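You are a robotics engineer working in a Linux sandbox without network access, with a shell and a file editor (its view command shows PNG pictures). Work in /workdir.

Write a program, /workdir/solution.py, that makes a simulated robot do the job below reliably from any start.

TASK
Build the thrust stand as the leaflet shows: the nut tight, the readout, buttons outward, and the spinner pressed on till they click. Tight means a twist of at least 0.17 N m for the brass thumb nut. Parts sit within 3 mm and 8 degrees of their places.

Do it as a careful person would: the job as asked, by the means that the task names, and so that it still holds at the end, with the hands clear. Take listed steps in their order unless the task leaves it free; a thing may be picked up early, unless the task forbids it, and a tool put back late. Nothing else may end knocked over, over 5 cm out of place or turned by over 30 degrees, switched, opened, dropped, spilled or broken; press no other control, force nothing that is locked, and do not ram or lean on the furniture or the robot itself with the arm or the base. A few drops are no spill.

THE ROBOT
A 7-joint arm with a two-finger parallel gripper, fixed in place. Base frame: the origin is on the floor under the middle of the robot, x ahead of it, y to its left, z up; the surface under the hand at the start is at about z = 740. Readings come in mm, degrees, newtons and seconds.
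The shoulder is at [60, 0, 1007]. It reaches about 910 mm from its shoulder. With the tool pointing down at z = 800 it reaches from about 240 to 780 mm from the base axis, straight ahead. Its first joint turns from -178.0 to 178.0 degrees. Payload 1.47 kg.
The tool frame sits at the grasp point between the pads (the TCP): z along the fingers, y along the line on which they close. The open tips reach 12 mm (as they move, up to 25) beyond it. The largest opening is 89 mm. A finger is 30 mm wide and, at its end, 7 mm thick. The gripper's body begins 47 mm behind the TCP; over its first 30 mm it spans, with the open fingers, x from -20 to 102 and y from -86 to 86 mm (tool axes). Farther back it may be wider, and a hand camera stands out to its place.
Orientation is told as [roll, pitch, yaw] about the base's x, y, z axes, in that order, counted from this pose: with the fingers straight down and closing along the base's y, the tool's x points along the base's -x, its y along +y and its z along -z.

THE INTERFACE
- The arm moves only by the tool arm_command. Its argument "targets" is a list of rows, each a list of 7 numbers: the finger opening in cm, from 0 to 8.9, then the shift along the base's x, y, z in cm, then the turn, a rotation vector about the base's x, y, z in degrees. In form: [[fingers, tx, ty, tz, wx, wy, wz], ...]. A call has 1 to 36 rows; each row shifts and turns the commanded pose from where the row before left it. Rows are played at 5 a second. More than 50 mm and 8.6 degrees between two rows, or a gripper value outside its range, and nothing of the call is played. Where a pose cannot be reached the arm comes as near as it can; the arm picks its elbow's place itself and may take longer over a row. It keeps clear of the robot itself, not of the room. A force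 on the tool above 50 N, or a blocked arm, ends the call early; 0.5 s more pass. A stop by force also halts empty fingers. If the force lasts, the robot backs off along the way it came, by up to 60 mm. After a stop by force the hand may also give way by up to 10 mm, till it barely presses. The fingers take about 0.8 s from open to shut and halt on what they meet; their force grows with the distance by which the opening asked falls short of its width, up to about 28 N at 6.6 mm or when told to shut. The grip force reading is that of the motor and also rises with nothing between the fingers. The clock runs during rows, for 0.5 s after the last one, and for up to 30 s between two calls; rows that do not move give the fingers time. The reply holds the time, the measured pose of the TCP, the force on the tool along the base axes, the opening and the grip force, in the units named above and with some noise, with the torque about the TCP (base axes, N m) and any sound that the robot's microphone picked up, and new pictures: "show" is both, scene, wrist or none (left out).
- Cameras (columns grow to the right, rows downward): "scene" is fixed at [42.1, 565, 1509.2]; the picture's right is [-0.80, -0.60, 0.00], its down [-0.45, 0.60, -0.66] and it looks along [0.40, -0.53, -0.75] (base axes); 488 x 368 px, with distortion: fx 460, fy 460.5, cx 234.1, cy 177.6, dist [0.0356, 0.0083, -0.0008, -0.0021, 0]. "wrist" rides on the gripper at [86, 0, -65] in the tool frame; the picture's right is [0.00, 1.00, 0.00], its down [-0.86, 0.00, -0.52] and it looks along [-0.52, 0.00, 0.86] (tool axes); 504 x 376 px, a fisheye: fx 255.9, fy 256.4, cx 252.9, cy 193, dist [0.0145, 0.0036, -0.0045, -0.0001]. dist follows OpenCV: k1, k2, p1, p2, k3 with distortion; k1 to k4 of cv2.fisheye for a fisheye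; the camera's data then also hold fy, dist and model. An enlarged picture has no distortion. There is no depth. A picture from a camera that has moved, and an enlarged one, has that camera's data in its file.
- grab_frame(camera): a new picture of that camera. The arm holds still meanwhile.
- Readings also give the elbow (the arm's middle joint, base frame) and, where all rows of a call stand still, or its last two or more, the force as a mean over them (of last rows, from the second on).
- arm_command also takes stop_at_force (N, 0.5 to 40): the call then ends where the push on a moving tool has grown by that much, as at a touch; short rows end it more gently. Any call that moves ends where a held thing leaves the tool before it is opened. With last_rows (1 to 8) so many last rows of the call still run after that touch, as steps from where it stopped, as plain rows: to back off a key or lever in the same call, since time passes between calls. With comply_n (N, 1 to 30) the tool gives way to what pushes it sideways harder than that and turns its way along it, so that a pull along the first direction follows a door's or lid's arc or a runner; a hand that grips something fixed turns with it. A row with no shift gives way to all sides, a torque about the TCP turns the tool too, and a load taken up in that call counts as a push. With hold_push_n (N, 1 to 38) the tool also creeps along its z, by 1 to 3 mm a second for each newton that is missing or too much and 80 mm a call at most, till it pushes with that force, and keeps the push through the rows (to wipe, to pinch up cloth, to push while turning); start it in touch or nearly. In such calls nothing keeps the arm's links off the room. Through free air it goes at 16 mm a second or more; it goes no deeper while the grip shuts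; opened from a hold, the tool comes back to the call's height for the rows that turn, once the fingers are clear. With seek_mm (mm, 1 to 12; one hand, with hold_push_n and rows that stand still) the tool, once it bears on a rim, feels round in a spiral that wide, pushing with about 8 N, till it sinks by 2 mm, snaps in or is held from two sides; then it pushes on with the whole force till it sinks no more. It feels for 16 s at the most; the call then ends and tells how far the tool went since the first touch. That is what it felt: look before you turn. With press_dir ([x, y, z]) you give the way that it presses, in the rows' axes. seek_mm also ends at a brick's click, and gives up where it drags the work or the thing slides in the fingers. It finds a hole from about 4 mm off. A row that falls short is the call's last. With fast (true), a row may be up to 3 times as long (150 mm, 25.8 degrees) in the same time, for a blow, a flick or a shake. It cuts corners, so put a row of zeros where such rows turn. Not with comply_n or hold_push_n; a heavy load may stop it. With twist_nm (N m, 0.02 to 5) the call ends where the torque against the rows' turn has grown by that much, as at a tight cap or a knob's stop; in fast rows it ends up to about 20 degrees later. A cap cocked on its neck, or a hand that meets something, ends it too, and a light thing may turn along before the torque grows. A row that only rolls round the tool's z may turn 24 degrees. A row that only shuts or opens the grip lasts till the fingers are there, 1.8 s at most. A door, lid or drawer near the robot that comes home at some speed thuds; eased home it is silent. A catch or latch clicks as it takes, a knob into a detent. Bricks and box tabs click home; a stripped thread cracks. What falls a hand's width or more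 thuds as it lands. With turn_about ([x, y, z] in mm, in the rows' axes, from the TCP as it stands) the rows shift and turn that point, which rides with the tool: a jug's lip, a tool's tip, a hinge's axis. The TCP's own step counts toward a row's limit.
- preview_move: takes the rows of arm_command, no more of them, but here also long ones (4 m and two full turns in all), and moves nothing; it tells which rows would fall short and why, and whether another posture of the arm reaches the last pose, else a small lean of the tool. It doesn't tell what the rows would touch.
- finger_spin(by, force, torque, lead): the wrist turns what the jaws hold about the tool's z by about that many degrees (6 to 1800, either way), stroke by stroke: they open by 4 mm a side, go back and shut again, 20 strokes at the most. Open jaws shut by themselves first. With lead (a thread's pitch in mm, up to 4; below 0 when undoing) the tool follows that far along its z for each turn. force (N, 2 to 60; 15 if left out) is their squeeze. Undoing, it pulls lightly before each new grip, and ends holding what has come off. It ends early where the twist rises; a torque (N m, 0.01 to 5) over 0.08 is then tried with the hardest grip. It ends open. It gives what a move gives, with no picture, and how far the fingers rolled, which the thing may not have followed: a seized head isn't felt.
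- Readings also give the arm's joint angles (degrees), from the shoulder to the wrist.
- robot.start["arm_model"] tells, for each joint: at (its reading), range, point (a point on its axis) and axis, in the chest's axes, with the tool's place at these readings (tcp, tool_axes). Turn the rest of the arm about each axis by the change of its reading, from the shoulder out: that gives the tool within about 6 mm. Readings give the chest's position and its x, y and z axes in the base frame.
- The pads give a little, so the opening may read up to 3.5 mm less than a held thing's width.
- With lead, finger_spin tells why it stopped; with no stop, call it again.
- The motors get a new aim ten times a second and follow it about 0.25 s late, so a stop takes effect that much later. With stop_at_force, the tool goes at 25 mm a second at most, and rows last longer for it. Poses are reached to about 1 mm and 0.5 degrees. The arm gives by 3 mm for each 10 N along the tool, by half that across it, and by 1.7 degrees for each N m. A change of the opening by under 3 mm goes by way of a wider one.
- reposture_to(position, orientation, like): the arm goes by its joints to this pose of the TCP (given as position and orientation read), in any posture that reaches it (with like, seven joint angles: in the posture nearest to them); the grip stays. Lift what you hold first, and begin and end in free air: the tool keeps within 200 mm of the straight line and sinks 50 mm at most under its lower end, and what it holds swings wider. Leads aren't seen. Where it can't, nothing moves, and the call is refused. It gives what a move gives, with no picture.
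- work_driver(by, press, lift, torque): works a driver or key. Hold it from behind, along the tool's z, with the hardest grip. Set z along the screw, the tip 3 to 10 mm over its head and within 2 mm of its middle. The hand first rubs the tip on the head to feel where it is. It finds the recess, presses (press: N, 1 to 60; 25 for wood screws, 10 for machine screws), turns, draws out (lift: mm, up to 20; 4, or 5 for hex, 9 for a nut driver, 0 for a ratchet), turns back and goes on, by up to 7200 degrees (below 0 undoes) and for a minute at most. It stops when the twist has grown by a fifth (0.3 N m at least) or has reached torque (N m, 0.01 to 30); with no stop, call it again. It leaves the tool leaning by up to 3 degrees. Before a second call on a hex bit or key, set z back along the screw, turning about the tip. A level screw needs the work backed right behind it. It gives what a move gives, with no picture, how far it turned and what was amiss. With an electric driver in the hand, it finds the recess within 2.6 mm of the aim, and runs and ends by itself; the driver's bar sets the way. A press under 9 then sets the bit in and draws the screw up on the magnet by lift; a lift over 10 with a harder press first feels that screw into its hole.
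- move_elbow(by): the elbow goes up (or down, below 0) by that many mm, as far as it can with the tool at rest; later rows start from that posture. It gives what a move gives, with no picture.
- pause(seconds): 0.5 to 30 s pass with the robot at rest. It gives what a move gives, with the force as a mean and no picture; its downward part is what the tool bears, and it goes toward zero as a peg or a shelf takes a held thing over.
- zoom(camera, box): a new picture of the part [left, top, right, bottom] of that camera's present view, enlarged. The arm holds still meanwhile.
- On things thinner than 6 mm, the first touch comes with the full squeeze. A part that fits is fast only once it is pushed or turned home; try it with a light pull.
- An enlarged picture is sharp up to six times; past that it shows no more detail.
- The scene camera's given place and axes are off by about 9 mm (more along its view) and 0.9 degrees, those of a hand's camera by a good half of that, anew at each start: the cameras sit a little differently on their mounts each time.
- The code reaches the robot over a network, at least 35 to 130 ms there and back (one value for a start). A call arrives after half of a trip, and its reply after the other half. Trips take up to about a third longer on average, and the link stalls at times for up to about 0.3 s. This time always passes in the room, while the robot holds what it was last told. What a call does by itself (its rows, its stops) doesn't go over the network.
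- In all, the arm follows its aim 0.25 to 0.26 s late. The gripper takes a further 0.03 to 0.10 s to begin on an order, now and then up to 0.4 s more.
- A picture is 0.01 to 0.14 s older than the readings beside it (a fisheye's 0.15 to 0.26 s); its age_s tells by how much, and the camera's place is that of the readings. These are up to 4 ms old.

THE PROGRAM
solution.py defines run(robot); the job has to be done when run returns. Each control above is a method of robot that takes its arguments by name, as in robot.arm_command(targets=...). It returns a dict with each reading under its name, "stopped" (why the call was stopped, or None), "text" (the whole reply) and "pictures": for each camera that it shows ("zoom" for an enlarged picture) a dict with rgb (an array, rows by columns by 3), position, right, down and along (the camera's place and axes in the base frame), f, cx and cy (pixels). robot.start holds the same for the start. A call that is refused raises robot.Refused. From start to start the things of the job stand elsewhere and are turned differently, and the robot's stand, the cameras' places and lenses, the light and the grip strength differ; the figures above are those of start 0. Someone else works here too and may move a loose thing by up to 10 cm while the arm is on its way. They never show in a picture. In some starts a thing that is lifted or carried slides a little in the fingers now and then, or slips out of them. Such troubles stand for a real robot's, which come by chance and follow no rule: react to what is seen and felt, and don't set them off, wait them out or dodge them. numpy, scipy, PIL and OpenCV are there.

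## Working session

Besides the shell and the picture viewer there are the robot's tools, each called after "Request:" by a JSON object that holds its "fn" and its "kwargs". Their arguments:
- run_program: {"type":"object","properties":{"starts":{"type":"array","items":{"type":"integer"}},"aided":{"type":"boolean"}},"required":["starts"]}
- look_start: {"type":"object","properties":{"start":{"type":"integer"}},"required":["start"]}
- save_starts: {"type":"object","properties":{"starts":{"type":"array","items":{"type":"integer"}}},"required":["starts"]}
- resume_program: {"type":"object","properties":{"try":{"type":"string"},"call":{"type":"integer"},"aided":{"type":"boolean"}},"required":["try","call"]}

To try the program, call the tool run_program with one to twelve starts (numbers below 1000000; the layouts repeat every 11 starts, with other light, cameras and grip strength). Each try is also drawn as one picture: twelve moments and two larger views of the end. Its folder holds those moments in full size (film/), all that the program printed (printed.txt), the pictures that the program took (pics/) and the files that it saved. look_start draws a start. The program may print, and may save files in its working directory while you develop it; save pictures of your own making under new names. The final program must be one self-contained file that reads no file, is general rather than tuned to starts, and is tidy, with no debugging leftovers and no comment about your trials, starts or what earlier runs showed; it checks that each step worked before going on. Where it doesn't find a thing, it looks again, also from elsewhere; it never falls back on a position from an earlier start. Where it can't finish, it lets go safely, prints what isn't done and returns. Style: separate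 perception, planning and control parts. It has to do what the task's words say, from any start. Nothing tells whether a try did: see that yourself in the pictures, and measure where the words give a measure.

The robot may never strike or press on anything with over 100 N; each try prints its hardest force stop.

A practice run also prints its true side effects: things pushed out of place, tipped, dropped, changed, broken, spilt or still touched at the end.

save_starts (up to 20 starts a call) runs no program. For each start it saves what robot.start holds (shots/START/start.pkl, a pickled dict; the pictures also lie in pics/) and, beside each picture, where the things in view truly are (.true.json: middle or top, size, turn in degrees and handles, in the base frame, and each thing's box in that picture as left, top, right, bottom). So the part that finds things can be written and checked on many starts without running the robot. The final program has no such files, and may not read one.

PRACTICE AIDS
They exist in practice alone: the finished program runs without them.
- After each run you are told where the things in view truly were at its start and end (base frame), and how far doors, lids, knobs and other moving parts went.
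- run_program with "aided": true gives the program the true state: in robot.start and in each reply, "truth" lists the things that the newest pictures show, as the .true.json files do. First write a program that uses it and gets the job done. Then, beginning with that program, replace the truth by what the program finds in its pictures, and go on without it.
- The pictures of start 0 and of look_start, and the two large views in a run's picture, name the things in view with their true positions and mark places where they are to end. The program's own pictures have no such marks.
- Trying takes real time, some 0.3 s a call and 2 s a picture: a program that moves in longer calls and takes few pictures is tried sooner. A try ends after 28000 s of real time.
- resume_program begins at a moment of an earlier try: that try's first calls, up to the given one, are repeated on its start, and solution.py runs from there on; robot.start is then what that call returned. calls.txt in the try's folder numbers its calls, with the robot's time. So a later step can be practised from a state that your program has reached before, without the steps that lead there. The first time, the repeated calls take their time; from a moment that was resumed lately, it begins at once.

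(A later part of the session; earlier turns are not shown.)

```bash
cd /workdir && sed -n 300,352p src/f_act.py; cat dev/drops.py; cat dev/debug.py; cat dev/sub.py; cat dev/build.sh
```

```text
                score, frame = found if found[0] > score + 0.02 else (score, frame)
            if part not in scene.fitted:
                score, frame = right_way_round(part, (score, frame), views, scene)
            if score > SURE or score < 0.7 * self.CREDIBLE:
                break
        if score < self.CREDIBLE:
            self.lose(part, point)
            return False
        self.place(part, grounded(part, frame, views, scene), views)
        return True

    def locate(self, part):
        """Measures a part; if it is not where it was, looks around there and then over the whole table."""
        scene = self.scene
        if part in scene.places and self.inspect(part):
            return
        searches = [(self.whole_table(), 10), (self.whole_table(80), 25)]
        if (last := self.last_seen.get(part)) is not None:
            around = [(*(last + 80 * facing(angle))[:2], scene.table) for angle in (45, 135, 225, 315)]
            searches.insert(0, (np.array(around), 0))
        for points, slant in searches:
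            floor, tried = self.take_stock(self.overlook(points, slant), part), []
            for _ in range(3):
                merit, frame = sight_part(part, floor, scene, tried)
                if merit < 0.15:
                    break
                self.place(part, frame)
                tried.append(scene.middle(part))
                if self.inspect(part):
                    return
            if last is not None and scene.is_over_seat(part, last, 40):
                self.place(part, scene.seats(part)[0])
                if self.inspect(part):
                    return
        raise LookupError(f"the {part.name} is not to be found")

    def confirm(self, part):
        """Checks from where the hand is that a part has not been moved, and sharpens its pose."""
        scene = self.scene
        view = self.arm.picture(scene.middle(part), part.shape.radius + 24)
        blockers, views = scene.things(part), self.close_views[part][-2:] + [view]
        if quality(part.shape, scene.places[part], [view], blockers, 1.0) < 0.8 * self.CREDIBLE:
            return False
        frame = polish(part, scene.places[part], views, blockers, (1.5, 1, 0.8))[1]
        self.place(part, grounded(part, frame, views, scene), views)
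        return True

    def check_load(self, load):
        """Brings the pose of a held part up to date; tells whether it is still near enough to how it was taken."""
        if not self.arm.is_holding:
            raise Trouble("it has left the fingers")
        shape = load.part.shape
        view = self.arm.picture(apply(self.arm.tool @ load.frame, shape.middle), shape.radius + 14)

# ---- dev only: lets go of parts on purpose, to exercise the recovery ----
_D={'rng':None,'count':{}}
_travel=Arm.travel
def _dropping(self,corners,step=45.0,opening=None):
    b=_S['b']
    if _D['rng'] is None: _D['rng']=np.random.default_rng(int(self.robot.start['pictures']['wrist']['rgb'].sum()))
    rng=_D['rng']
    if b.load and len(corners)>=3 and _D['count'].get(b.load.part,0)<1 and rng.random()<DROP_CHANCE.get(b.load.part.name,0):
        _D['count'][b.load.part]=1
        legs=[self._eased(s,g,step,j) for s,g,j in zip([self.aim]+corners,corners,[self.angles[6]]*2+[0.0]*len(corners))]
        rows=sum(legs,[]); k=int(min(len(rows)-1,len(legs[0])+rng.integers(2,12))); k=min(k,32); out=[]
        for i,t in enumerate(rows[:k+3]):
            g=0 if i<k else min(8.9,(b.load.width+14)/10)
            out.append(np.round(np.r_[g,(t[:3,3]-self.aim[:3,3])/10,turn_of(t[:3,:3]@self.aim[:3,:3].T)],5).tolist()); self.aim=t
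        self._note(self.robot.arm_command(targets=out)); self.set_grip(0)
        raise Trouble('TEST DROP')
    return _travel(self,corners,step,opening)
Arm.travel=_dropping
DROP_CHANCE={'readout':.5,'load cell':.5,'thumb nut':.7,'motor post':.7,'motor':.7,'propeller':.5,'spinner':.8}


# ---- dev only ----
import time as _time, pickle as _pickle, builtins as _bi, traceback as _tb
np.set_printoptions(precision=2,suppress=True,linewidth=200)
_T0=_time.time(); _S={'arm':None,'n':0,'depth':0}
import warnings; warnings.simplefilter('ignore',UserWarning)
def _show(T): return np.round(np.r_[T[:3,3],Rotation.from_matrix(T[:3,:3]).as_euler('xyz',degrees=True)],1)
def _log(*a):
    arm=_S['arm']
    with open('log.txt','a') as f: _bi.print(f"[{_time.time()-_T0:4.0f} {arm.reading['t'] if arm else 0:5.0f} #{_S['n']}]",*a,file=f)
def _wrap(owner,name,after=None,before=None):
    f=getattr(owner,name) if not isinstance(owner,dict) else owner[name]
    def g(*a,**k):
        if before: before(*a,**k)
        r=f(*a,**k)
        if after: after(r,*a,**k)
        return r
    if isinstance(owner,dict): owner[name]=g
    else: setattr(owner,name,g)
_G=globals()
def _init(r,self,robot): _S['arm']=self
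_wrap(Arm,'__init__',_init)
def _note(r,self,reply):
    _S['n']+=1
    if reply.get('heard') or (r and 'changed by as much' not in r): _log('   note',(r or '')[:90],reply.get('heard'),reply['joint angles'],reply['gripper_width'],reply['position'])
    if 'short' in reply['text']: _log('   SHORT',reply['text'][:300].replace('\n',' '))
_wrap(Arm,'_note',_note)
_S['views']=[]
def _vinit(r,self,picture,rig,opening):
    _S['n']+=1; self.id=_S['n']; _S['views'].append((self.id,{k:picture[k] for k in ('position','right','down','along','f','cx','cy')},opening))
    cv2.imwrite(f'v{self.id:03d}.png',picture['rgb'][:,:,::-1]); _pickle.dump(_S['views'],open('views.pkl','wb'))
_wrap(View,'__init__',_vinit)
def _ids(vs): return [v.id for v in vs]
def _dump(sc,rig):
    _pickle.dump(dict(corr=rig.correction,table=sc.table,base=sc.base,board=sc.board,leaflet=sc.leaflet,peg=sc.peg,places={p.name:T for p,T in sc.places.items()},fitted=[p.name for p in sc.fitted],clutter=None if sc.clutter is None else sc.clutter.data),open(f"scene{_S['n']:03d}.pkl",'wb'))
_wrap(_G,'calibrate',lambda r,rig,base,views:_log('calib',_show(r),_show(rig.correction),np.array([quality(BASE,r,[v]) for v in views]),_ids(views)))
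_wrap(_G,'sight_part',lambda r,part,floor,*a,**k:_log(' sight',part.name,round(r[0],2),None if r[1] is None else _show(r[1]),_ids(floor.views)[0]))
_wrap(_G,'find_flat',lambda r,*a:_log(' flat',round(r[0],2),_show(r[1])))
def _insp0(self,part): _S['i0']=_S['n']; _S['T0']=self.scene.places[part]
def _insp(r,self,part,*a):
    sc=self.scene
    if not r: _log('inspect',part.name,'FAILED',_show(_S['T0']),_S.get('q'),[v[0] for v in _S['views'] if v[0]>_S['i0']]); return _dump(sc,self.arm.rig)
    T=sc.places[part]; vs=self.close_views[part]
    _log('inspect',part.name,_show(T),np.array([quality(part.shape,T,[v],sc.things(part)) for v in vs]),_ids(vs),np.array(sc.misfit(part)) if sc.is_over_seat(part,sc.middle(part),15) else ''); _dump(sc,self.arm.rig)
_wrap(Eyes,'inspect',_insp,_insp0)
def _conf(r,self,part):
    sc=self.scene; T=sc.places[part]; _log(' confirm',r,_show(T),np.array([quality(part.shape,T,[v],sc.things(part)) for v in self.close_views[part]]) if r else _S.get('q'))
_wrap(Eyes,'confirm',_conf)
def _held(r,part,expected,view,anywhere=False):
    d=inverse(view.tool); a=apply(d@r[1],part.shape.middle)-apply(d@expected,part.shape.middle)
    _log(' held','ANY' if anywhere else '',view.id,round(r[0],2),round(quality(part.shape,expected,[view]),2),'shift',a,'turn',turn_of((d@r[1]@inverse(d@expected))[:3,:3]))
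    _pickle.dump((part.name,expected),open(f'held{view.id:03d}.pkl','wb'))
_wrap(_G,'held_pose',_held)
def _move(m,self,part,failed):
    if m is None: return _log('move NONE')
    a,b=self.scene.places[part]@m.grip,m.goal@m.grip
    _log('move',part.name,'FIT' if m.fits else f'DOWN {_show(m.goal)}',m.width,m.opening,'tilt',round(angle_between(a[:3,2],-Z)),round(angle_between(b[:3,2],-Z)),'at',np.round(m.grip[:3,3]))
_wrap(Planner,'next_move',_move)
def _state(tag):
    def f(r,self,*a,**k):
        arm=_S['arm']; b=_S.get('b'); extra=''
        if b and b.load and _S.get('rest') is not None: extra=f"off {(arm.tool@b.load.frame-_S['rest'])[:3,3]}"
        _log('  ',tag,r if tag!='push' else a,f"err {(arm.tool-arm.aim)[:3,3]}" if not r and tag=='feel' else '','F',arm.reading['wrist_force'],'w',arm.opening,extra)
    return f
for _n in ('feel','push','spin'): _wrap(Arm,_n,_state(_n))
_wrap(Arm,'set_grip',lambda r,self,o:o==0 and _log('   shut',self.opening,self.reading['grasp_force'],self.reading['wrist_force'],self.angles.round()))
def _binit(r,self,robot): _S['b']=self
_wrap(Builder,'__init__',_binit)
def _slide(self,rest,*a): _S['rest']=rest; _log('   start off',(self.arm.tool@self.load.frame-rest)[:3,3],self.arm.angles.round())
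_wrap(Builder,'slide_on',None,_slide)
for _n in ('let_go','set_down'): _wrap(Builder,_n,None,lambda *a:_S.update(rest=None))
for _n in ('press_home','swing_propeller','rake','put_aside','accept'): _wrap(Builder,_n,None,lambda *a,n=_n:_log(n.upper(),*[p.name for p in a[1:]]))
_wrap(Eyes,'overlook',None,lambda self,p,*a:_log('overlook',len(p)))
_wrap(Arm,'reposture',lambda r,self,g:_log('REPOSTURE',self.angles),lambda self,g:_log('twisted',self.angles))
def _cb(self,load): _S['base0']=self.scene.base
_wrap(Eyes,'check_base',lambda r,self,load:_log(' base',_show(self.scene.base),(self.scene.base-_S['base0'])[:2,3],_S['q']),_cb)
_wrap(_G,'quality',lambda r,*a,**k:_S.update(q=round(r,2)))
def _trouble(self,*a): Exception.__init__(self,*a); _log('TROUBLE',*a,_tb.extract_stack()[-3].name,_tb.extract_stack()[-4].name)
Trouble.__init__=_trouble
def sub(path,pairs):
    s=open(path).read()
    for a,b in pairs:
        assert s.count(a)==1,(path,s.count(a),a)
        s=s.replace(a,b)
    open(path,'w').write(s)
def between(path,a,b,new):
    s=open(path).read(); assert s.count(a)==1,(s.count(a),a); i=s.index(a); j=s.index(b,i+1) if b else len(s)
    open(path,'w').write(s[:i]+new+s[j:])
#!/bin/sh
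# build.sh [dev [extra.py ...]]
cd /workdir; cat src/[a-f]_*.py > solution.py
if [ "$1" = dev ]; then shift; cat dev/debug.py "$@" >> solution.py; fi
python3 -m pyflakes solution.py 2>/dev/null; python3 -c "import ast;ast.parse(open('solution.py').read())"
```

```bash
cd /workdir && cat src/a_head.py src/b_shape.py src/c_kit.py
```

```text
"""Builds the thrust stand of the leaflet with one arm and its wrist camera.

The file has four parts: models (the shapes of the kit, the room and the hand), perception (fits those
shapes to pictures), planning (grips, set-downs and clear ways) and control (motions, fitting, checks).
Lengths are in mm, angles in degrees and forces in N; a pose is a 4 x 4 matrix in the base frame.
"""
from collections import Counter
from contextlib import suppress
from dataclasses import dataclass, field
from functools import cache
from itertools import islice, product

import cv2
import numpy as np
from scipy.spatial import cKDTree
from scipy.spatial.transform import Rotation

# ======================================================================================================
# Geometry
# ======================================================================================================

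X, Y, Z = np.eye(3)
TOOL_DOWN = np.diag([-1.0, 1.0, -1.0])


def unit(v):
    v = np.asarray(v, float)
    return v / (np.linalg.norm(v, axis=-1, keepdims=True) + 1e-12)


def turn(vector):
    """The rotation matrix of a rotation vector in degrees."""
    return Rotation.from_rotvec(np.radians(vector)).as_matrix()


def turn_of(matrix):
    """The rotation vector, in degrees, of a rotation matrix."""
    return Rotation.from_matrix(matrix).as_rotvec(degrees=True)


def pose(rotation=np.eye(3), origin=(0, 0, 0)):
    result = np.eye(4)
    result[:3, :3], result[:3, 3] = rotation, origin
    return result


def inverse(frame):
    return pose(frame[:3, :3].T, -frame[:3, :3].T @ frame[:3, 3])


def apply(frame, points):
    return np.asarray(points, float) @ frame[:3, :3].T + frame[:3, 3]


def shifted(frame, offset):
    return pose(frame[:3, :3], frame[:3, 3] + offset)


def nudged(frame, step, pivot=(0, 0, 0)):
    """The frame after a shift step[:3] and a turn step[3:] about a pivot, all in its own axes."""
    rotation = turn(step[3:])
    return frame @ pose(rotation, step[:3] + pivot - rotation @ pivot)


def angle_between(a, b):
    return float(np.degrees(np.arccos(np.clip(unit(a) @ unit(b), -1, 1))))


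def aligning(a, b):
    """The smallest rotation that takes direction a to direction b."""
    axis = np.cross(a, b)
    if np.linalg.norm(axis) < 1e-9:
        axis = np.cross(a, X if abs(unit(a)[0]) < 0.9 else Y)
    return turn(unit(axis) * angle_between(a, b))


def heading(vector):
    return float(np.degrees(np.arctan2(vector[1], vector[0])))


def wrapped(angle):
    return (angle + 180.0) % 360.0 - 180.0


def facing(angle):
    return np.array([np.cos(np.radians(angle)), np.sin(np.radians(angle)), 0.0])


# ======================================================================================================
# Models
# ======================================================================================================

COLOURS = ("yellow", "orange", "red", "green", "blue", "black", "light")


def rectangle(x, y, length, width):
    return np.array([x, y]) + np.array([[1, -1], [1, 1], [-1, 1], [-1, -1]]) * [length / 2, width / 2]


def circle(x, y, radius, count=16):
    angles = np.arange(count) * 2 * np.pi / count
    return np.array([x, y]) + radius * np.c_[np.cos(angles), np.sin(angles)]


def lifted(outline, z):
    return np.c_[outline, np.full(len(outline), z)]


def box_planes(middle, size):
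    """A box as rows (normal, offset) of the planes that bound it."""
    return np.array([np.r_[side * axis, side * axis @ middle + axis @ size / 2]
                     for axis in (X, Y, Z) for side in (1, -1)])


class Shape:
    """A rigid thing as convex solids, with samples of its edges, curved faces and colours.

    Solids hide what is behind them; bulk only keeps the hand away.
    """

    def __init__(self, spacing):
        self.spacing = spacing
        self.solids, self.bulk, self.edges, self.curved, self.patches = [], [], [], [], []

    def _spread(self, a, b, spacing):
        count = max(1, int(round(np.linalg.norm(b - a) / spacing)))
        return a + (b - a) * ((np.arange(count) + 0.5) / count)[:, None]

    def edge(self, a, b, normal, other_normal):
        a, b = np.asarray(a, float), np.asarray(b, float)
        for point in self._spread(a, b, self.spacing):
            self.edges.append(np.r_[point, unit(b - a), normal, other_normal])

    def mark(self, outline, normal, colour=None):
        """A closed outline drawn on a flat face."""
        normal = unit(normal)
        for a, b in zip(outline, np.roll(outline, -1, 0)):
            self.edge(a, b, normal, normal)
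        if colour:
            middle = outline.mean(0)
            spots = middle + 0.45 * (outline[::max(1, len(outline) // 4)] - middle)
            self.paint(spots, normal, colour)

    def paint(self, points, normal, colour):
        for point in np.atleast_2d(points):
            self.patches.append(np.r_[point, normal, COLOURS.index(colour)])

    def box(self, x, y, length, width, low, high, colour=None, corner=0.0):
        """An upright box whose upright edges are rounded by corner."""
        corners = rectangle(x, y, length - 2 * corner, width - 2 * corner)
        normals = [X, Y, -X, -Y]
        for index, normal in enumerate(normals):
            ends = [np.r_[corners[(index + k) % 4], 0] + corner * normal for k in (0, 1)]
            self.edge(ends[0] + low * Z, ends[1] + low * Z, normal, -Z)
            self.edge(ends[0] + high * Z, ends[1] + high * Z, normal, Z)
            pivot = np.r_[corners[(index + 1) % 4], 0]
            if corner < 1.5:
                following = normals[(index + 1) % 4]
                at = pivot + 0.8 * corner * (normal + following)
                self.edge(at + low * Z, at + high * Z, normal, following)
            else:
                for angle in np.arange(3, 90, 6) + 90 * index:
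                    self._curved_line(pivot + corner * facing(angle) + low * Z, (high - low) * Z, facing(angle))
            if colour:
                for along, up in product((0.15, 0.85), (0.3, 0.7)):
                    spot = ends[0] + along * (ends[1] - ends[0]) + (low + up * (high - low)) * Z
                    self.paint(spot, normal, colour)
        planes = list(box_planes((x, y, (low + high) / 2), (length, width, high - low)))
        for index in range(4 if corner >= 1.5 else 0):
            normal = facing(45 + 90 * index)
            planes.append(np.r_[normal, normal[:2] @ corners[(index + 1) % 4] + corner])
        self.solids.append(np.array(planes))

    def _curved_line(self, start, run, normal):
        for point in self._spread(start, start + run, self.spacing):
            self.curved.append(np.r_[point, normal])

    def lathe(self, x, y, profile, colour=None, rims=(0, -1)):
        """A convex solid of revolution; profile lists (radius, height) upward, rims its visible rings."""
        axis = np.array([x, y, 0.0])
        profile = np.array(profile, float)
        steps = np.diff(profile, axis=0)
        slopes = unit(np.c_[steps[:, 1], -steps[:, 0]])
        planes = [np.r_[Z, profile[-1, 1]], np.r_[-Z, -profile[0, 1]]]
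        for (radius, z), step, slope in zip(profile, steps, slopes):
            for angle in range(0, 360, 6):
                out = facing(angle)
                start, normal = axis + radius * out + z * Z, slope[0] * out + slope[1] * Z
                run = step[0] * out + step[1] * Z
                self._curved_line(start, run, normal)
                if angle % 30 == 0:
                    planes.append(np.r_[normal, normal @ start])
                    if colour and np.linalg.norm(step) > 3:
                        self.paint(start + run / 2, normal, colour)
        self.solids.append(np.array(planes))
        beside = np.r_[[[0, -1]], slopes, [[0, 1]]]
        for index in np.array(rims, int) % len(profile):
            radius, z = profile[index]
            count = max(8, int(round(2 * np.pi * radius / self.spacing)))
            for angle in np.arange(count) * 360 / count:
                out = facing(angle)
                normals = [n[0] * out + n[1] * Z for n in beside[index:index + 2]]
                self.edges.append(np.r_[axis + radius * out + z * Z, facing(angle + 90), normals[0], normals[1]])

    def done(self):
        self.edges = np.array(self.edges).reshape(-1, 12)
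        self.curved = np.array(self.curved).reshape(-1, 6)
        self.patches = np.array(self.patches).reshape(-1, 7)
        self.points = np.r_[self.edges[:, :3], self.curved[::5, :3]]
        self.low, self.high = self.points.min(0), self.points.max(0)
        self.middle = (self.low + self.high) / 2
        self.radius = float(np.linalg.norm(self.points - self.middle, axis=1).max())
        self.planes = np.concatenate(self.solids + self.bulk)
        self.firsts = np.cumsum([0] + [len(planes) for planes in self.solids + self.bulk])[:-1]
        return self

    def distance(self, points):
        """A lower bound on the distance of points, in the shape's frame, from the shape."""
        return np.maximum.reduceat(self.planes[:, :3] @ np.transpose(points) - self.planes[:, 3:], self.firsts).min(0)

    def hides(self, eye, points):
        """Which points lie behind the shape as seen from eye, all in the shape's frame."""
        room = self.planes[:, 3] - 0.3 - self.planes[:, :3] @ eye
        rate = self.planes[:, :3] @ (points - eye).T + 1e-9
        reach = room[:, None] / rate
        enter = np.maximum.reduceat(np.where(rate < 0, reach, 0), self.firsts)
        leave = np.minimum.reduceat(np.where(rate > 0, reach, 1), self.firsts)
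        return (np.maximum(enter, 0) < np.minimum(leave, 1))[:len(self.solids)].any(0)

    def outline(self, eye, samples=None):
        """Points and directions of the edges and silhouettes that show from eye; samples thins them out."""
        edges, curved = self.edges, self.curved
        sight = unit(eye - edges[:, :3])
        edges = edges[np.maximum((sight * edges[:, 6:9]).sum(1), (sight * edges[:, 9:12]).sum(1)) > 0.1]
        sight = unit(eye - curved[:, :3])
        rim = np.abs((sight * curved[:, 3:6]).sum(1)) < 0.055
        points = np.r_[edges[:, :3], curved[rim, :3]]
        tangents = np.r_[edges[:, 3:6], unit(np.cross(curved[rim, 3:6], sight[rim]))]
        if samples and len(points) > samples:
            chosen = np.linspace(0, len(points) - 1, samples).astype(int)
            points, tangents = points[chosen], tangents[chosen]
        shown = ~self.hides(eye, points)
        return points[shown], tangents[shown]

    def colours(self, eye):
        """Points and colour numbers of the patches that show from eye."""
        patches = self.patches[(unit(eye - self.patches[:, :3]) * self.patches[:, 3:6]).sum(1) > 0.3]
        patches = patches[~self.hides(eye, patches[:, :3])]
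        return patches[:, :3], patches[:, 6].astype(int)


TABLE_HEIGHT = 740.0
BASE_THICKNESS = 15.2
BOARD_THICKNESS = 8.0
BOARD_SIZE = (520.0, 280.0)
LEAFLET_LEAN = 28.0
CLUTTER_HEIGHT = 50.0


def base_shape():
    shape = Shape(2.5)
    shape.box(0, 0, 169.0, 119.1, 0, 15.2, corner=3)
    shape.edges, shape.curved = [edge for edge in shape.edges if edge[2] > 1], []
    shape.paint([(x, y, 15.2) for x, y in product((-72, 50, 72), (-20, 10, 45))], Z, "blue")
    shape.box(-20, -34, 60.2, 38.1, 15.2, 17.1)
    shape.paint([(x, y, 17.1) for x, y in product((-44, -20, 4), (-46, -22))], Z, "black")
    shape.box(-32, 22, 39.7, 25.7, 15.2, 27.8, corner=1)
    shape.edges = [edge for edge in shape.edges if edge[11] >= 0]
    shape.paint([(x, y, 27.8) for x, y in product((-47, -30), (14, 30))], Z, "light")
    for x in (-38, -2):
        shape.lathe(x, -34, [(2, 17.1), (2, 25.5), (1.25, 26.8)], rims=(-1,))
    shape.curved = []
    shape.lathe(-40, 22, [(3, 27.8), (3, 60), (2.1, 61)])
    shape.lathe(-21, 22, [(2, 27.8), (2, 35), (1.2, 36.3)], rims=(-1,))
    shape.lathe(24, 22, [(4.4, 23), (4, 27.1)], rims=(-1,))
    return shape.done()


def readout_shape():
    shape = Shape(1.5)
    shape.box(0, 0, 60.1, 38.1, 0, 20, "yellow", corner=3)
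    shape.mark(lifted(rectangle(0, 5, 48, 18), 20.3), Z)
    shape.paint([(-18, 5, 20.3), (-10, 9, 20.3), (-10, 1, 20.3)], Z, "light")
    shape.paint([(x, y, 20) for x, y in product((-26.5, 0, 26.5), (-14, 16.5))], Z, "yellow")
    shape.paint([(x, y, 0) for x, y in product((-25, -10, 10, 25), (-11, 5, 11))], -Z, "yellow")
    shape.mark(lifted(circle(-14, -11, 3.9), 20.5), Z, "red")
    shape.mark(lifted(circle(14, -11, 3.9), 20.5), Z, "black")
    return shape.done()


def cell_shape():
    shape = Shape(1.5)
    shape.box(0, 0, 86, 22, 0, 20, corner=0.3)
    shape.box(32, 0, 10, 10, 20, 30.2)
    shape.mark(lifted(rectangle(7, 0, 21.6, 19), 20.8), Z, "light")
    for (x, radius), (z, normal) in product(((-32, 3.3), (-13, 2.35)), ((20, Z), (0, -Z))):
        shape.mark(lifted(circle(x, 0, radius, 12), z), normal)
    for side in (1, -1):
        for x in (1, 13):
            disc = circle(x, 10, 5.5)
            shape.mark(np.c_[disc[:, 0], np.full(len(disc), 11 * side), disc[:, 1]], side * Y, "black")
    return shape.done()


def nut_shape():
    shape = Shape(1.5)
    shape.lathe(0, 0, [(11.8, 4), (11.8, 14.3), (11.5, 15)], "yellow")
    shape.lathe(0, 0, [(7, 0), (7, 4)], rims=(0,))
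    for z, normal in ((15, Z), (0, -Z)):
        shape.mark(lifted(circle(0, 0, 3.2), z), normal)
    for z, normal in ((15, Z), (4, -Z)):
        shape.paint(lifted(circle(0, 0, 9, 8), z), normal, "yellow")
    return shape.done()


def post_shape():
    shape = Shape(1.5)
    shape.box(0, 0, 21.9, 21.9, 0, 60, "red", corner=0.5)
    shape.box(0, 0, 10, 10, 60, 69)
    shape.mark(lifted(rectangle(0, 0, 10.7, 10.7), 0), -Z)
    for z, normal in ((60, Z), (0, -Z)):
        shape.paint(lifted(rectangle(0, 0, 16, 16), z), normal, "red")
    return shape.done()


def motor_shape():
    shape = Shape(1.5)
    shape.box(0, 0, 30, 30, 0, 13.7, "black")
    shape.lathe(0, 0, [(14, 18), (14, 32), (14, 34.5), (12.9, 37.1)], rims=(1, -1))
    shape.lathe(0, 0, [(2.5, 37.1), (2.5, 54.8), (1.6, 56)], rims=(-1,))
    for angle in range(0, 360, 90):
        shape.mark(lifted(circle(*(9.6 * facing(angle + 45))[:2], 2.35, 10), 37.3), Z)
        shape.paint(9 * facing(angle) + 37.1 * Z, Z, "orange")
    for angle in range(0, 360, 30):
        shape.paint(14 * facing(angle) + 34 * Z, facing(angle), "orange")
    return shape.done()


def propeller_shape():
    shape = Shape(2.0)
    shape.lathe(0, 0, [(7.4, 0), (7.4, 10)], "green")
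    shape.mark(lifted(circle(0, 0, 2.75), 10), Z)
    chords = np.array([(7, 3.6), (15, 5.3), (25, 7.7), (35, 8.3), (45, 7.8), (55, 5.9), (63, 2.4)])
    for blade in (1, -1):
        for side in (1, -1):
            line = np.c_[blade * chords[:, 0], blade * side * chords[:, 1], 5.1 + 0.35 * side * chords[:, 1]]
            for a, b in zip(line, line[1:]):
                shape.edge(a, b, Z, -Z)
        shape.paint([(blade * x, 0, 5.1) for x in (18, 30, 42, 54)], Z, "green")
    shape.bulk += [box_planes((x, 0, 5.1), (45, 17, 6)) for x in (-41, 41)] + [box_planes((0, 0, 5.1), (40, 12, 5))]
    return shape.done()


def spinner_shape():
    shape = Shape(1.0)
    heights = np.linspace(0, 0.99, 12) ** 0.7
    dome = [(10 * np.sqrt(1 - h * h), 9 + 16 * h) for h in heights]
    shape.lathe(0, 0, [(9.8, 0), (10, 7.9)] + dome, "light", rims=(0, 1))
    shape.paint(lifted(circle(0, 0, 4, 4), 23.5), Z, "light")
    shape.mark(lifted(circle(0, 0, 2.7), 0), -Z)
    return shape.done()


def peg_shape():
    """The peg that holds the propeller ready, with its origin under the propeller's hub."""
    shape = Shape(2.0)
    shape.lathe(0, 0, [(4.5, -4), (4.5, 0)])
    shape.lathe(0, 0, [(2, 0), (2, 10)])
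    return shape.done()


def board_shape():
    """The work board, with its origin in the middle of its top."""
    shape = Shape(8.0)
    shape.box(0, 0, *BOARD_SIZE, -BOARD_THICKNESS, 0)
    return shape.done()


def leaflet_shape():
    """The leaning leaflet, with its origin on the table under the middle of its front edge."""
    shape = Shape(6.0)
    face = pose(turn(X * (90 - LEAFLET_LEAN)), (0, 0, 1))
    normal = face[:3, 2]
    shape.mark(apply(face, lifted(rectangle(0, 148.5, 420, 297), 0)), normal)
    shape.mark(apply(face, lifted(rectangle(0, 139, 400, 260), 0)), normal)
    shape.mark(apply(face, lifted(rectangle(100, 46, 98, 68), 0)), normal)
    lines = [(-200, 96, 200, 96), (-200, 183, 200, 183), (0, 9, 0, 269), (-100, 96, -100, 269), (100, 96, 100, 269)]
    for x0, y0, x1, y1 in lines:
        shape.edge(*apply(face, [(x0, y0, 0), (x1, y1, 0)]), normal, normal)
    shape.paint(apply(face, [(x, y, 0) for x, y in product((-180, -30, 25, 175), (30, 70))]), normal, "light")
    shape.paint(apply(face, [(x, y, 0) for x, y in product((58, 142), (18, 74))]), normal, "blue")
    planes = box_planes((0, 97, 132), (420, 194, 266))
    shape.solids.append(np.r_[planes, [np.r_[normal, normal @ face[:3, 3]]]])
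    return shape.done()


@dataclass(frozen=True, eq=False)
class Hold:
    """Two faces of a part that the pads can take.

    It has their normal, their distance, a spot between them, and how far past that the fingertips reach.
    """
    axis: np.ndarray
    width: float
    spot: tuple
    depth: float
    cost: float = 0.0


@dataclass(frozen=True, eq=False)
class Part:
    """A part of the kit. Its frame has the origin in the middle of its foot, and z up as fitted.

    Its seat is at place in the frame of parent, or of the base. It goes on from entry above that and slides
    down to snug above it; from there it is pressed or screwed home, as fixing says. turns is how many ways
    round it fits, 0 for any. rests are the directions that can be on top when it lies loose, and stands those
    on which it may be put down. core is the height of the middle of a body that looks alike upside down.
    """
    name: str
    shape: Shape
    colour: str
    parent: object
    place: tuple
    entry: float
    turns: int
    rests: tuple
    stands: tuple
    holds: tuple
    fixing: str = ""
    snug: float = 0.0
    core: float = None


def round_holds(width, spot, depth):
    return tuple(Hold(facing(angle), width, spot, depth) for angle in range(0, 180, 30))


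BASE, PEG, BOARD, LEAFLET = base_shape(), peg_shape(), board_shape(), leaflet_shape()
READOUT = Part("readout", readout_shape(), "yellow", None, (-20, -34, 17.5), entry=9.5, turns=1,
               rests=(Z, Y, -Y, X, -X, -Z), stands=(Z, Y, -Y), fixing="click", snug=5.0, core=10.0,
               holds=(Hold(Y, 38, (0, 0, 11), 6), Hold(X, 60, (0, 0, 11), 6, 10), Hold(Z, 20, (0, 12, 10), 5, 20)))
CELL = Part("load cell", cell_shape(), "", None, (-8, 22, 28), entry=33, turns=1,
            rests=(Z, Y, -Y, -Z, X, -X), stands=(Z, Y, -Y, X, -X), core=10.0,
            holds=(Hold(Y, 22, (-24, 0, 11), 6), Hold(Y, 22, (-14, 0, 11), 6, 5), Hold(Y, 22, (0, 0, 11), 6, 10),
                   Hold(Y, 22, (20, 0, 11), 6, 25), Hold(X, 86, (0, 0, 10), 6, 30), Hold(Z, 20, (-24, 0, 10), 6, 20)))
NUT = Part("thumb nut", nut_shape(), "yellow", None, (-40, 22, 48), entry=13, turns=0,
           rests=(Z, -Z, X), stands=(Z, X), fixing="screw", snug=6.0, core=9.5,
           holds=round_holds(24, (0, 0, 9), 5) + (Hold(Z, 15, (0, 0, 7.5), 6, 20),))
POST = Part("motor post", post_shape(), "red", CELL, (32, 0, 20), entry=11, turns=4,
            rests=(Z, X), stands=(Z,), core=30.0,
            holds=tuple(Hold(axis, 22, (0, 0, z), 10, cost) for axis in (X, Y) for z, cost in ((45, 0), (28, 8))))
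MOTOR = Part("motor", motor_shape(), "orange", POST, (0, 0, 60), entry=10, turns=4,
             rests=(Z, X), stands=(Z,),
             holds=tuple(Hold(axis, width, (0, 0, z), depth, cost) for axis in (X, Y)
                         for width, z, depth, cost in ((30, 8, 4.5, 0), (28, 27, 7, 12))))
PROPELLER = Part("propeller", propeller_shape(), "green", MOTOR, (0, 0, 37.7), entry=18.5, turns=2,
                 rests=(Z, Y, unit(Z + Y), unit(Z - Y)), stands=(Z,), holds=(Hold(Y, 14.8, (0, 0, 6), 4),))
SPINNER = Part("spinner", spinner_shape(), "white", MOTOR, (0, 0, 48.2), entry=8, turns=0,
               rests=(Z, X), stands=(Z,), fixing="click", snug=1.0, holds=round_holds(20, (0, 0, 7), 4.5))
STEPS = (READOUT, CELL, NUT, POST, MOTOR, PROPELLER, SPINNER)
BEARS_ON = {NUT: CELL, SPINNER: PROPELLER}
BLADE_GRIP, BLADE_WIDTH = 37.0, 16.5
SLIDING_FORCE = 9.0
CLICK_FORCE = 27.0
NUT_PITCH = 1.0
NUT_TORQUE = 0.26

MAX_OPENING = 89.0
CAMERA_TILT = 31.15
CAMERA_IN_TOOL = pose(turn(-Y * CAMERA_TILT) @ turn(Z * 90), (86.3, 0, -64.45))


def tip_reach(opening):
    """How far the fingertips reach beyond the TCP; the fingers swing on links 55 mm long."""
    return 12 + np.sqrt(55 ** 2 - (opening / 2 - 9) ** 2) - 42.04


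def finger_boxes(opening):
    """The fingers as (middle, size) boxes in the tool's frame."""
    tip = tip_reach(opening)
    sections = [(30, 0, 7, tip - 17, tip), (30, 0, 14, tip - 28, tip - 17), (38, 1, 24, tip - 48, tip - 28),
                (40, 4, 42, -47, tip - 48)]
    return [((0, side * (opening / 2 + (inner + outer) / 2), (back + front) / 2), (width, outer - inner, front - back))
            for width, inner, outer, back, front in sections for side in (1, -1)]


@cache
def fingers_shape(opening):
    """The fingers, a little enlarged, as something that hides what lies behind it."""
    shape = Shape(50.0)
    for (x, y, z), (length, width, height) in finger_boxes(opening):
        shape.box(x, y, length + 2, width + 2, z - height / 2 - 1, z + height / 2 + 1)
    return shape.done()


BODY_BOXES = [((0, 0, -74), (40, 172, 54)), ((0, 0, -114), (80, 120, 74)), ((83, 0, -74), (42, 40, 54)),
              ((65, 0, -120), (60, 40, 60))]
LINK_RADIUS = 62.0


def box_surface(middle, size, spacing):
    lines = [np.linspace(-0.5, 0.5, 1 + int(np.ceil(length / spacing))) for length in size]
    points = np.array(list(product(*lines)))
    return middle + size * points[np.abs(points).max(1) == 0.5]


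@cache
def hand_points(opening):
    """Points on the hand in the tool's frame, and the room that each of them needs."""
    fingers = finger_boxes(opening)
    groups = [(fingers[:4], 5, 0.0), (fingers[4:], 10, 2.0), (BODY_BOXES, 18, 4.0)]
    sets = [(box_surface(middle, np.array(size), spacing), room) for boxes, spacing, room in groups
            for middle, size in boxes]
    return np.concatenate([points for points, _ in sets]), np.concatenate([[room] * len(p) for p, room in sets])
```

```bash
cd /workdir && sed -n 1,340p src/d_see.py
```

```text
# ======================================================================================================
# Perception
# ======================================================================================================

def ramp(value, zero, one):
    return np.clip((value - zero) / (one - zero), 0, 1)


def colour_maps(rgb):
    """For each of COLOURS, how much each pixel is of that colour, from 0 to 1."""
    hue, saturation, value = cv2.split(cv2.cvtColor(cv2.GaussianBlur(rgb, (0, 0), 0.7) / 255, cv2.COLOR_RGB2HSV))

    def near(middle, width, paleness=0.35):
        vivid = ramp(saturation, paleness, 1.4 * paleness) * ramp(value, 0.08, 0.16)
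        return ramp(np.abs(wrapped(hue - middle)), width + 5, width) * vivid

    return np.stack([near(45, 10), near(28, 10), near(-2, 12), near(105, 30), near(212, 18, 0.23),
                     ramp(value, 0.33, 0.23), ramp(saturation, 0.35, 0.25) * ramp(value, 0.15, 0.24)])


def unhidden(eye, points, blockers):
    """Which points can be seen from eye past the (shape, pose) pairs of blockers."""
    seen = np.ones(len(points), bool)
    rays = points - eye
    lengths = (rays * rays).sum(1)
    for shape, frame in blockers:
        offset = apply(frame, shape.middle) - eye
        nearest = rays * np.clip(rays @ offset / lengths, 0, 1)[:, None] - offset
        close = seen & ((nearest * nearest).sum(1) < shape.radius ** 2)
        if close.any():
            local = inverse(frame)
            seen[close] = ~shape.hides(apply(local, eye), apply(local, points[close]))
    return seen


@dataclass
class Rig:
    """The true wrist camera as seen from the place that the robot gives for it."""
    correction: np.ndarray = field(default_factory=pose)


def given_tool(picture):
    """The tool's pose as it follows from the place that the robot gives for a wrist picture."""
    axes = Rotation.from_matrix(np.c_[picture["right"], picture["down"], picture["along"]]).as_matrix()
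    return pose(axes, picture["position"]) @ inverse(CAMERA_IN_TOOL)


class View:
    """One enlarged picture of the wrist camera."""

    def __init__(self, picture, rig, opening):
        self.rgb = picture["rgb"].astype(np.float32)
        self.f, self.centre = picture["f"], np.array([picture["cx"], picture["cy"]])
        self.tool, self.rig = given_tool(picture), rig
        self.given = self.tool @ CAMERA_IN_TOOL
        self.size = np.array(self.rgb.shape[1::-1])
        self.fingers = fingers_shape(round(opening))
        self._cache = {}

    @property
    def frame(self):
        return self.given @ self.rig.correction

    @property
    def eye(self):
        return self.frame[:3, 3]

    def _cached(self, key, make):
        if key not in self._cache:
            self._cache[key] = make()
        return self._cache[key]

    def project(self, points):
        """Pixels and depths of points."""
        local = apply(inverse(self.frame), points)
        depth = np.maximum(local[..., 2], 1.0)
        return local[..., :2] / depth[..., None] * self.f + self.centre, depth

    def sample(self, image, points, shifts):
        """The values of an image of this view at points, a row for each shift of them."""
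        frame = self.frame
        points, shifts = (np.float32(some @ frame[:3, :3]) for some in (points - frame[:3, 3], shifts))
        x, y, depth = (shifts[:, None, axis] + points[:, axis] for axis in range(3))
        scale = np.float32(self.f) / np.maximum(depth, 1)
        return cv2.remap(image, x * scale + float(self.centre[0]), y * scale + float(self.centre[1]), cv2.INTER_LINEAR)

    def rays(self, pixels):
        flat = (np.asarray(pixels, float) - self.centre) / self.f
        return unit(np.concatenate([flat, np.ones_like(flat[..., :1])], -1) @ self.frame[:3, :3].T)

    def on_level(self, pixels, z):
        """Where the rays of pixels meet the level z."""
        rays = self.rays(pixels)
        return self.eye + rays * ((z - self.eye[2]) / np.minimum(rays[..., 2:], -1e-3))

    def scale(self, point):
        """Pixels for each mm at a point."""
        return self.f / float(self.project(point)[1])

    def inside(self, pixels):
        return ((pixels > 3) & (pixels < self.size - 4)).all(-1)

    def sees(self, points, blockers=()):
        """Which points are in the picture and behind neither the fingers nor a (shape, pose) of blockers."""
        points = np.atleast_2d(points)
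        pixels = self.project(points)[0]
        seen = self.inside(pixels)
        if np.any(seen):
            seen[seen] = unhidden(self.eye, points[seen], [(self.fingers, self.tool)] + list(blockers))
        return seen

    def blurred(self, sigma):
        sigma = round(sigma, 1)
        return self._cached(("blurred", sigma), lambda: cv2.GaussianBlur(self.rgb, (0, 0), sigma))

    @property
    def colours(self):
        return self._cached("colours", lambda: colour_maps(self.rgb))

    def edge_field(self, sigma):
        """Thin edges, spread by sigma pixels: their strength, and their doubled direction as a vector."""
        sigma = 1.3 ** round(np.log(max(sigma, 0.9)) / np.log(1.3))
        thin = self._cached("edges", self._thin_edges)
        return self._cached(("field", sigma), lambda: cv2.GaussianBlur(thin, (0, 0), sigma) * (2.5 * sigma))

    def bumps(self, radius):
        """How much whiter a round spot of about radius pixels is than what lies around it on every side."""
        disc = cv2.getStructuringElement(cv2.MORPH_ELLIPSE, (2 * round(0.4 * radius) + 1,) * 2)
        body, reach = cv2.morphologyEx(self.blurred(0.7).min(2), cv2.MORPH_OPEN, disc), round(1.7 * radius)
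        ends = [np.round(reach * (1 + facing(angle)[:2])).astype(int).tolist() for angle in range(0, 360, 45)]
        spokes = [cv2.line(np.zeros((2 * reach + 1,) * 2, np.uint8), (reach, reach), end, 1) for end in ends]
        around = np.max([cv2.erode(body, spoke) for spoke in spokes], 0)
        return cv2.GaussianBlur(np.sqrt((body - around) / (body + 20)), (0, 0), 0.5 * radius)

    def _thin_edges(self):
        image = self.blurred(1.0)
        dx, dy = (cv2.Sobel(image, cv2.CV_32F, *order, scale=1 / 8) for order in ((1, 0), (0, 1)))
        xx, yy, xy = (dx * dx).sum(2), (dy * dy).sum(2), (dx * dy).sum(2)
        angle = np.arctan2(2 * xy, xx - yy) / 2
        slope = np.sqrt(np.hypot(xx - yy, 2 * xy))
        columns, rows = np.meshgrid(*(np.arange(n, dtype=np.float32) for n in self.size))
        ahead, astern = (cv2.remap(slope, columns + s * np.cos(angle), rows + s * np.sin(angle), cv2.INTER_LINEAR)
                         for s in (1, -1))
        strength = ramp(slope, 2.5, 9) * (slope >= ahead) * (slope > astern)
        return np.dstack([strength, strength * np.cos(2 * angle), strength * np.sin(2 * angle)]).astype(np.float32)


def agreement(shape, frame, views, blur, shifts=np.zeros((1, 3)), samples=90, blockers=()):
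    """How well the views show a shape at a pose, from 0 to 1, for each shift of that pose.

    blur is how far, in mm, an edge may lie from where it is expected.
    """
    edge_sum, edge_count = np.zeros(len(shifts)), 0
    colour_sum, colour_count = np.zeros((len(COLOURS), len(shifts))), np.zeros((len(COLOURS), 1))
    middle = apply(frame, shape.middle)
    for view in views:
        eye = apply(inverse(frame), view.eye)
        (points, tangents), (spots, kinds) = shape.outline(eye, samples), shape.colours(eye)
        points, tangents, spots = apply(frame, points), tangents @ frame[:3, :3].T, apply(frame, spots)
        edges_seen, spots_seen = np.split(view.sees(np.r_[points, spots], blockers), [len(points)])
        if edges_seen.any():
            points, tangents = points[edges_seen], tangents[edges_seen]
            u, v = unit(view.project(points + 0.1 * tangents)[0] - view.project(points)[0]).T.astype(np.float32)
            found = view.sample(view.edge_field(blur * view.scale(middle)), points, shifts)
            edge_sum += np.clip(found[..., 1] * (v * v - u * u) - found[..., 2] * (2 * u * v), 0, 1).sum(1)
            edge_count += len(points)
        for kind in np.unique(kinds[spots_seen]):
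            these = spots[spots_seen & (kinds == kind)]
            colour_sum[kind] += view.sample(view.colours[kind], these, shifts).sum(1)
            colour_count[kind] += len(these)
    weight = np.minimum(colour_count, 6)
    shares = 0.1 + 0.9 * colour_sum / np.maximum(colour_count, 1)
    colour = np.exp((weight * np.log(shares)).sum(0) / (weight.sum() + 1))
    return edge_sum / (edge_count + 0.15 * samples) * colour ** 0.7


def match_edges(shape, frame, view, reach, blockers=()):
    """Finds the picture's edges within about reach mm of a shape's outline.

    Gives the outline's points, the normals of the planes through the eye and the edges found, the points'
    distances from those planes, and weights.
    """
    points, tangents = shape.outline(apply(inverse(frame), view.eye))
    points, tangents = apply(frame, points), tangents @ frame[:3, :3].T
    seen = view.sees(points, blockers)
    if not seen.any():
        return np.zeros((0, 3)), np.zeros((0, 3)), np.zeros(0), np.zeros(0)
    points, tangents = points[seen], tangents[seen]
    pixels, depth = view.project(points)
    along = unit(view.project(points + 0.1 * tangents)[0] - pixels)
    across = along[:, ::-1] * (-1, 1)
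    step = max(0.5, reach * view.f / np.median(depth) / 10)
    steps = np.arange(-12, 13)
    profile = 0
    for aside in (-2, 0, 2):
        at = (pixels + aside * step * along)[:, None] + step * steps[:, None] * across[:, None]
        at = at.astype(np.float32)
        profile = profile + cv2.remap(view.blurred(max(0.6, 0.7 * step)), at[..., 0], at[..., 1], cv2.INTER_LINEAR,
                                      borderMode=cv2.BORDER_REPLICATE) / 3
    slope = np.linalg.norm(profile[:, 2:] - profile[:, :-2], axis=2)
    before, here, after = slope[:, :-2], slope[:, 1:-1], slope[:, 2:]
    merit = np.sqrt(here) * (here >= after) * (here > before) * np.exp(-0.5 * (steps[2:-2] / 6) ** 2)
    best = (np.arange(len(points)), merit.argmax(1))
    fraction = 0.5 * (before - after)[best] / np.minimum((before - 2 * here + after)[best], -1e-6)
    found = pixels + (step * (steps[2:-2][best[1]] + np.clip(fraction, -1, 1)))[:, None] * across
    normals = unit(np.cross(view.rays(found), view.rays(found + along)))
    return points, normals, ((points - view.eye) * normals).sum(1), ramp(here[best], 4, 20) * (merit[best] > 0)


def _motion_rows(points, normals, frame):
    """How the distances grow as the points shift along, and turn about, the axes of a frame."""
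    axes = frame[:3, :3]
    return np.c_[normals @ axes, np.radians(np.cross(points - frame[:3, 3], normals)) @ axes]


def _robust_step(rows, distances, weights, reach, stiffness, so_far):
    """The least-squares step that passes over stray edges, with springs that resist the whole way so far."""
    step = np.zeros(rows.shape[1])
    for spread in (0.6, 0.45, 0.3, 0.25, 0.25):
        kept = weights / (1 + ((distances + rows @ step) / (spread * reach)) ** 2) ** 2
        normal = rows.T @ (rows * kept[:, None]) + np.diag(stiffness + 0.05)
        step = -np.linalg.solve(normal, rows.T @ (kept * distances) + stiffness * so_far)
    return step


SURE = 0.55
FAR = 30.0
UNKNOWN_HEADROOM = 290.0
STAND_HEADROOM = 200.0
LOOSE_HEADROOM = 88.0
CARRY_HEADROOM = 44.0
GROUND_ALLOWANCE = 3.5
FREE = np.zeros(6)
LEVEL = np.array([0, 0, 0, 1e4, 1e4, 0])
SLIDING = np.array([0, 0, 1e4, 1e4, 1e4, 0])


def refine(shape, frame, views, reaches, stiffness=FREE, axes=np.eye(3), blockers=()):
    """Moves a pose till the shape's outline lies on the edges of the views; stiffness is along axes."""
    so_far = np.zeros(6)
    for reach in reaches:
        pivot = pose(axes, apply(frame, shape.middle))
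        matches = [match_edges(shape, frame, view, reach, blockers) for view in views]
        points, normals, distances, weights = (np.concatenate(column) for column in zip(*matches))
        step = _robust_step(_motion_rows(points, normals, pivot), distances, weights, reach, stiffness, so_far)
        frame = nudged(pivot, step) @ inverse(pivot) @ frame
        so_far += step
    return frame


def grid(reach, step, heights=(0,)):
    line = np.arange(-round(reach / step), round(reach / step) + 1) * step
    return np.array([(x, y, z) for x in line for y in line for z in heights], float)


def best_shift(shape, frame, views, blur, shifts, blockers=()):
    """The best agreement among shifts of a pose, and that pose."""
    scores = agreement(shape, frame, views, blur, shifts, blockers=blockers)
    return float(scores.max()), shifted(frame, shifts[scores.argmax()])


def ranked(results):
    return sorted(results, key=lambda result: -result[0])


def quality(shape, frame, views, blockers=(), blur=0.6):
    """The agreement of a fitted pose, with its edges held to about half a millimetre."""
    return float(agreement(shape, frame, views, blur, samples=250, blockers=blockers)[0])


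def turned_about(frame, pivot, rotation):
    return pose(rotation, pivot - rotation @ pivot) @ frame


def calibrate(rig, base, views):
    """Corrects the camera's mount from views of the level base, and gives the base's pose."""
    fits = []
    for view in views:
        shifts = grid(15, 1.5) @ view.frame[:3, :3].T
        fit = best_shift(BASE, base, [view], 2.0, shifts)[1]
        fits.append(refine(BASE, fit, [view], (4, 3, 2, 1.5, 1.2), np.array([0, 0, 0, 1, 1, 1.0])))
    for reach in (1.5, 1.2, 0.8, 0.8):
        matches = []
        for view, fit in zip(views, fits):
            points, normals, _, weights = match_edges(BASE, fit, view, reach)
            matches.append((apply(inverse(fit), points), normals @ view.frame[:3, :3], weights))
        for spread in (12, 4, reach):
            rows, distances = [], []
            for view, (points, normals, _) in zip(views, matches):
                points, normals = apply(base, points), normals @ view.frame[:3, :3].T
                rows.append(np.c_[_motion_rows(points, normals, base), -_motion_rows(points, normals, view.frame)])
                distances.append(((points - view.eye) * normals).sum(1))
            weights = np.concatenate([match[2] for match in matches])
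            step = _robust_step(np.vstack(rows), np.concatenate(distances), weights, spread,
                                np.r_[LEVEL, FREE], np.zeros(12))
            base, rig.correction = nudged(base, step[:6]), nudged(rig.correction, step[6:])
        fits = [base] * len(views)
    return turned_about(base, base[:3, 3], aligning(base[:3, 2], Z))


class Floor:
    """A level grid over all that the arm can reach, onto which pictures are laid."""
    STEP = 5.0

    def __init__(self, views, z, blockers=()):
        xs, ys = np.arange(100, 1100, self.STEP), np.arange(-900, 900, self.STEP)
        self.points = np.dstack(np.meshgrid(xs, ys, indexing="ij") + (np.full((len(xs), len(ys)), float(z)),))
        flat = self.points.reshape(-1, 3)
        self.views = views
        self.seen = [view.sees(flat, blockers).reshape(self.points.shape[:2]) for view in views]
        self.pixels = [view.project(self.points)[0].astype(np.float32) for view in views]

    def mean(self, image_of, doubt=0.2):
        """The mean over the views of image_of(view, pixels for each mm); doubt lowers it where few views see."""
        total = 0
        for view, seen, pixels in zip(self.views, self.seen, self.pixels):
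            image = image_of(view, view.scale(view.on_level(view.size / 2, self.points[0, 0, 2])))
            total = total + seen * cv2.remap(image, pixels[..., 0], pixels[..., 1], cv2.INTER_LINEAR)
        return np.float32(total / (np.sum(self.seen, 0) + doubt))

    def colour(self, name, spread):
        index = COLOURS.index(name)
        return self.mean(lambda view, scale: cv2.GaussianBlur(view.colours[index], (0, 0), spread * scale))

    def bars(self, length, width):
        """How clearly all four sides of a bar of that size show around each point, whichever way it lies."""
        grey = self.mean(lambda view, scale: view.blurred(1.5 * scale)[..., 1], doubt=1e-3)
        slopes = np.dstack(np.gradient(np.log(grey + 20)))
        slopes *= cv2.erode(np.uint8(np.any(self.seen, 0)), np.ones((3, 3)))[..., None]
        best = 0
        for angle in range(0, 180, 10):
            along, across, support = facing(angle)[:2], facing(angle + 90)[:2], 1
            for normal, run, out, span in ((across, along, width, length), (along, across, length, width - 8)):
                edges = np.float32(np.sqrt(ramp(np.abs(slopes @ normal) - 0.5 * np.abs(slopes @ run), 0, 0.08)))
                for side in (out * normal, -out * normal):
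                    ends = 12 + (side + np.outer((1, -1), span * run))[:, ::-1] / (2 * self.STEP)
                    line = cv2.line(np.zeros((25, 25)), *np.int32(np.round(16 * ends)).tolist(), 1, shift=4)
                    support = support * cv2.filter2D(edges, -1, line / line.sum()).clip(0)
            best = np.maximum(best, support)
        return np.sqrt(best)
```

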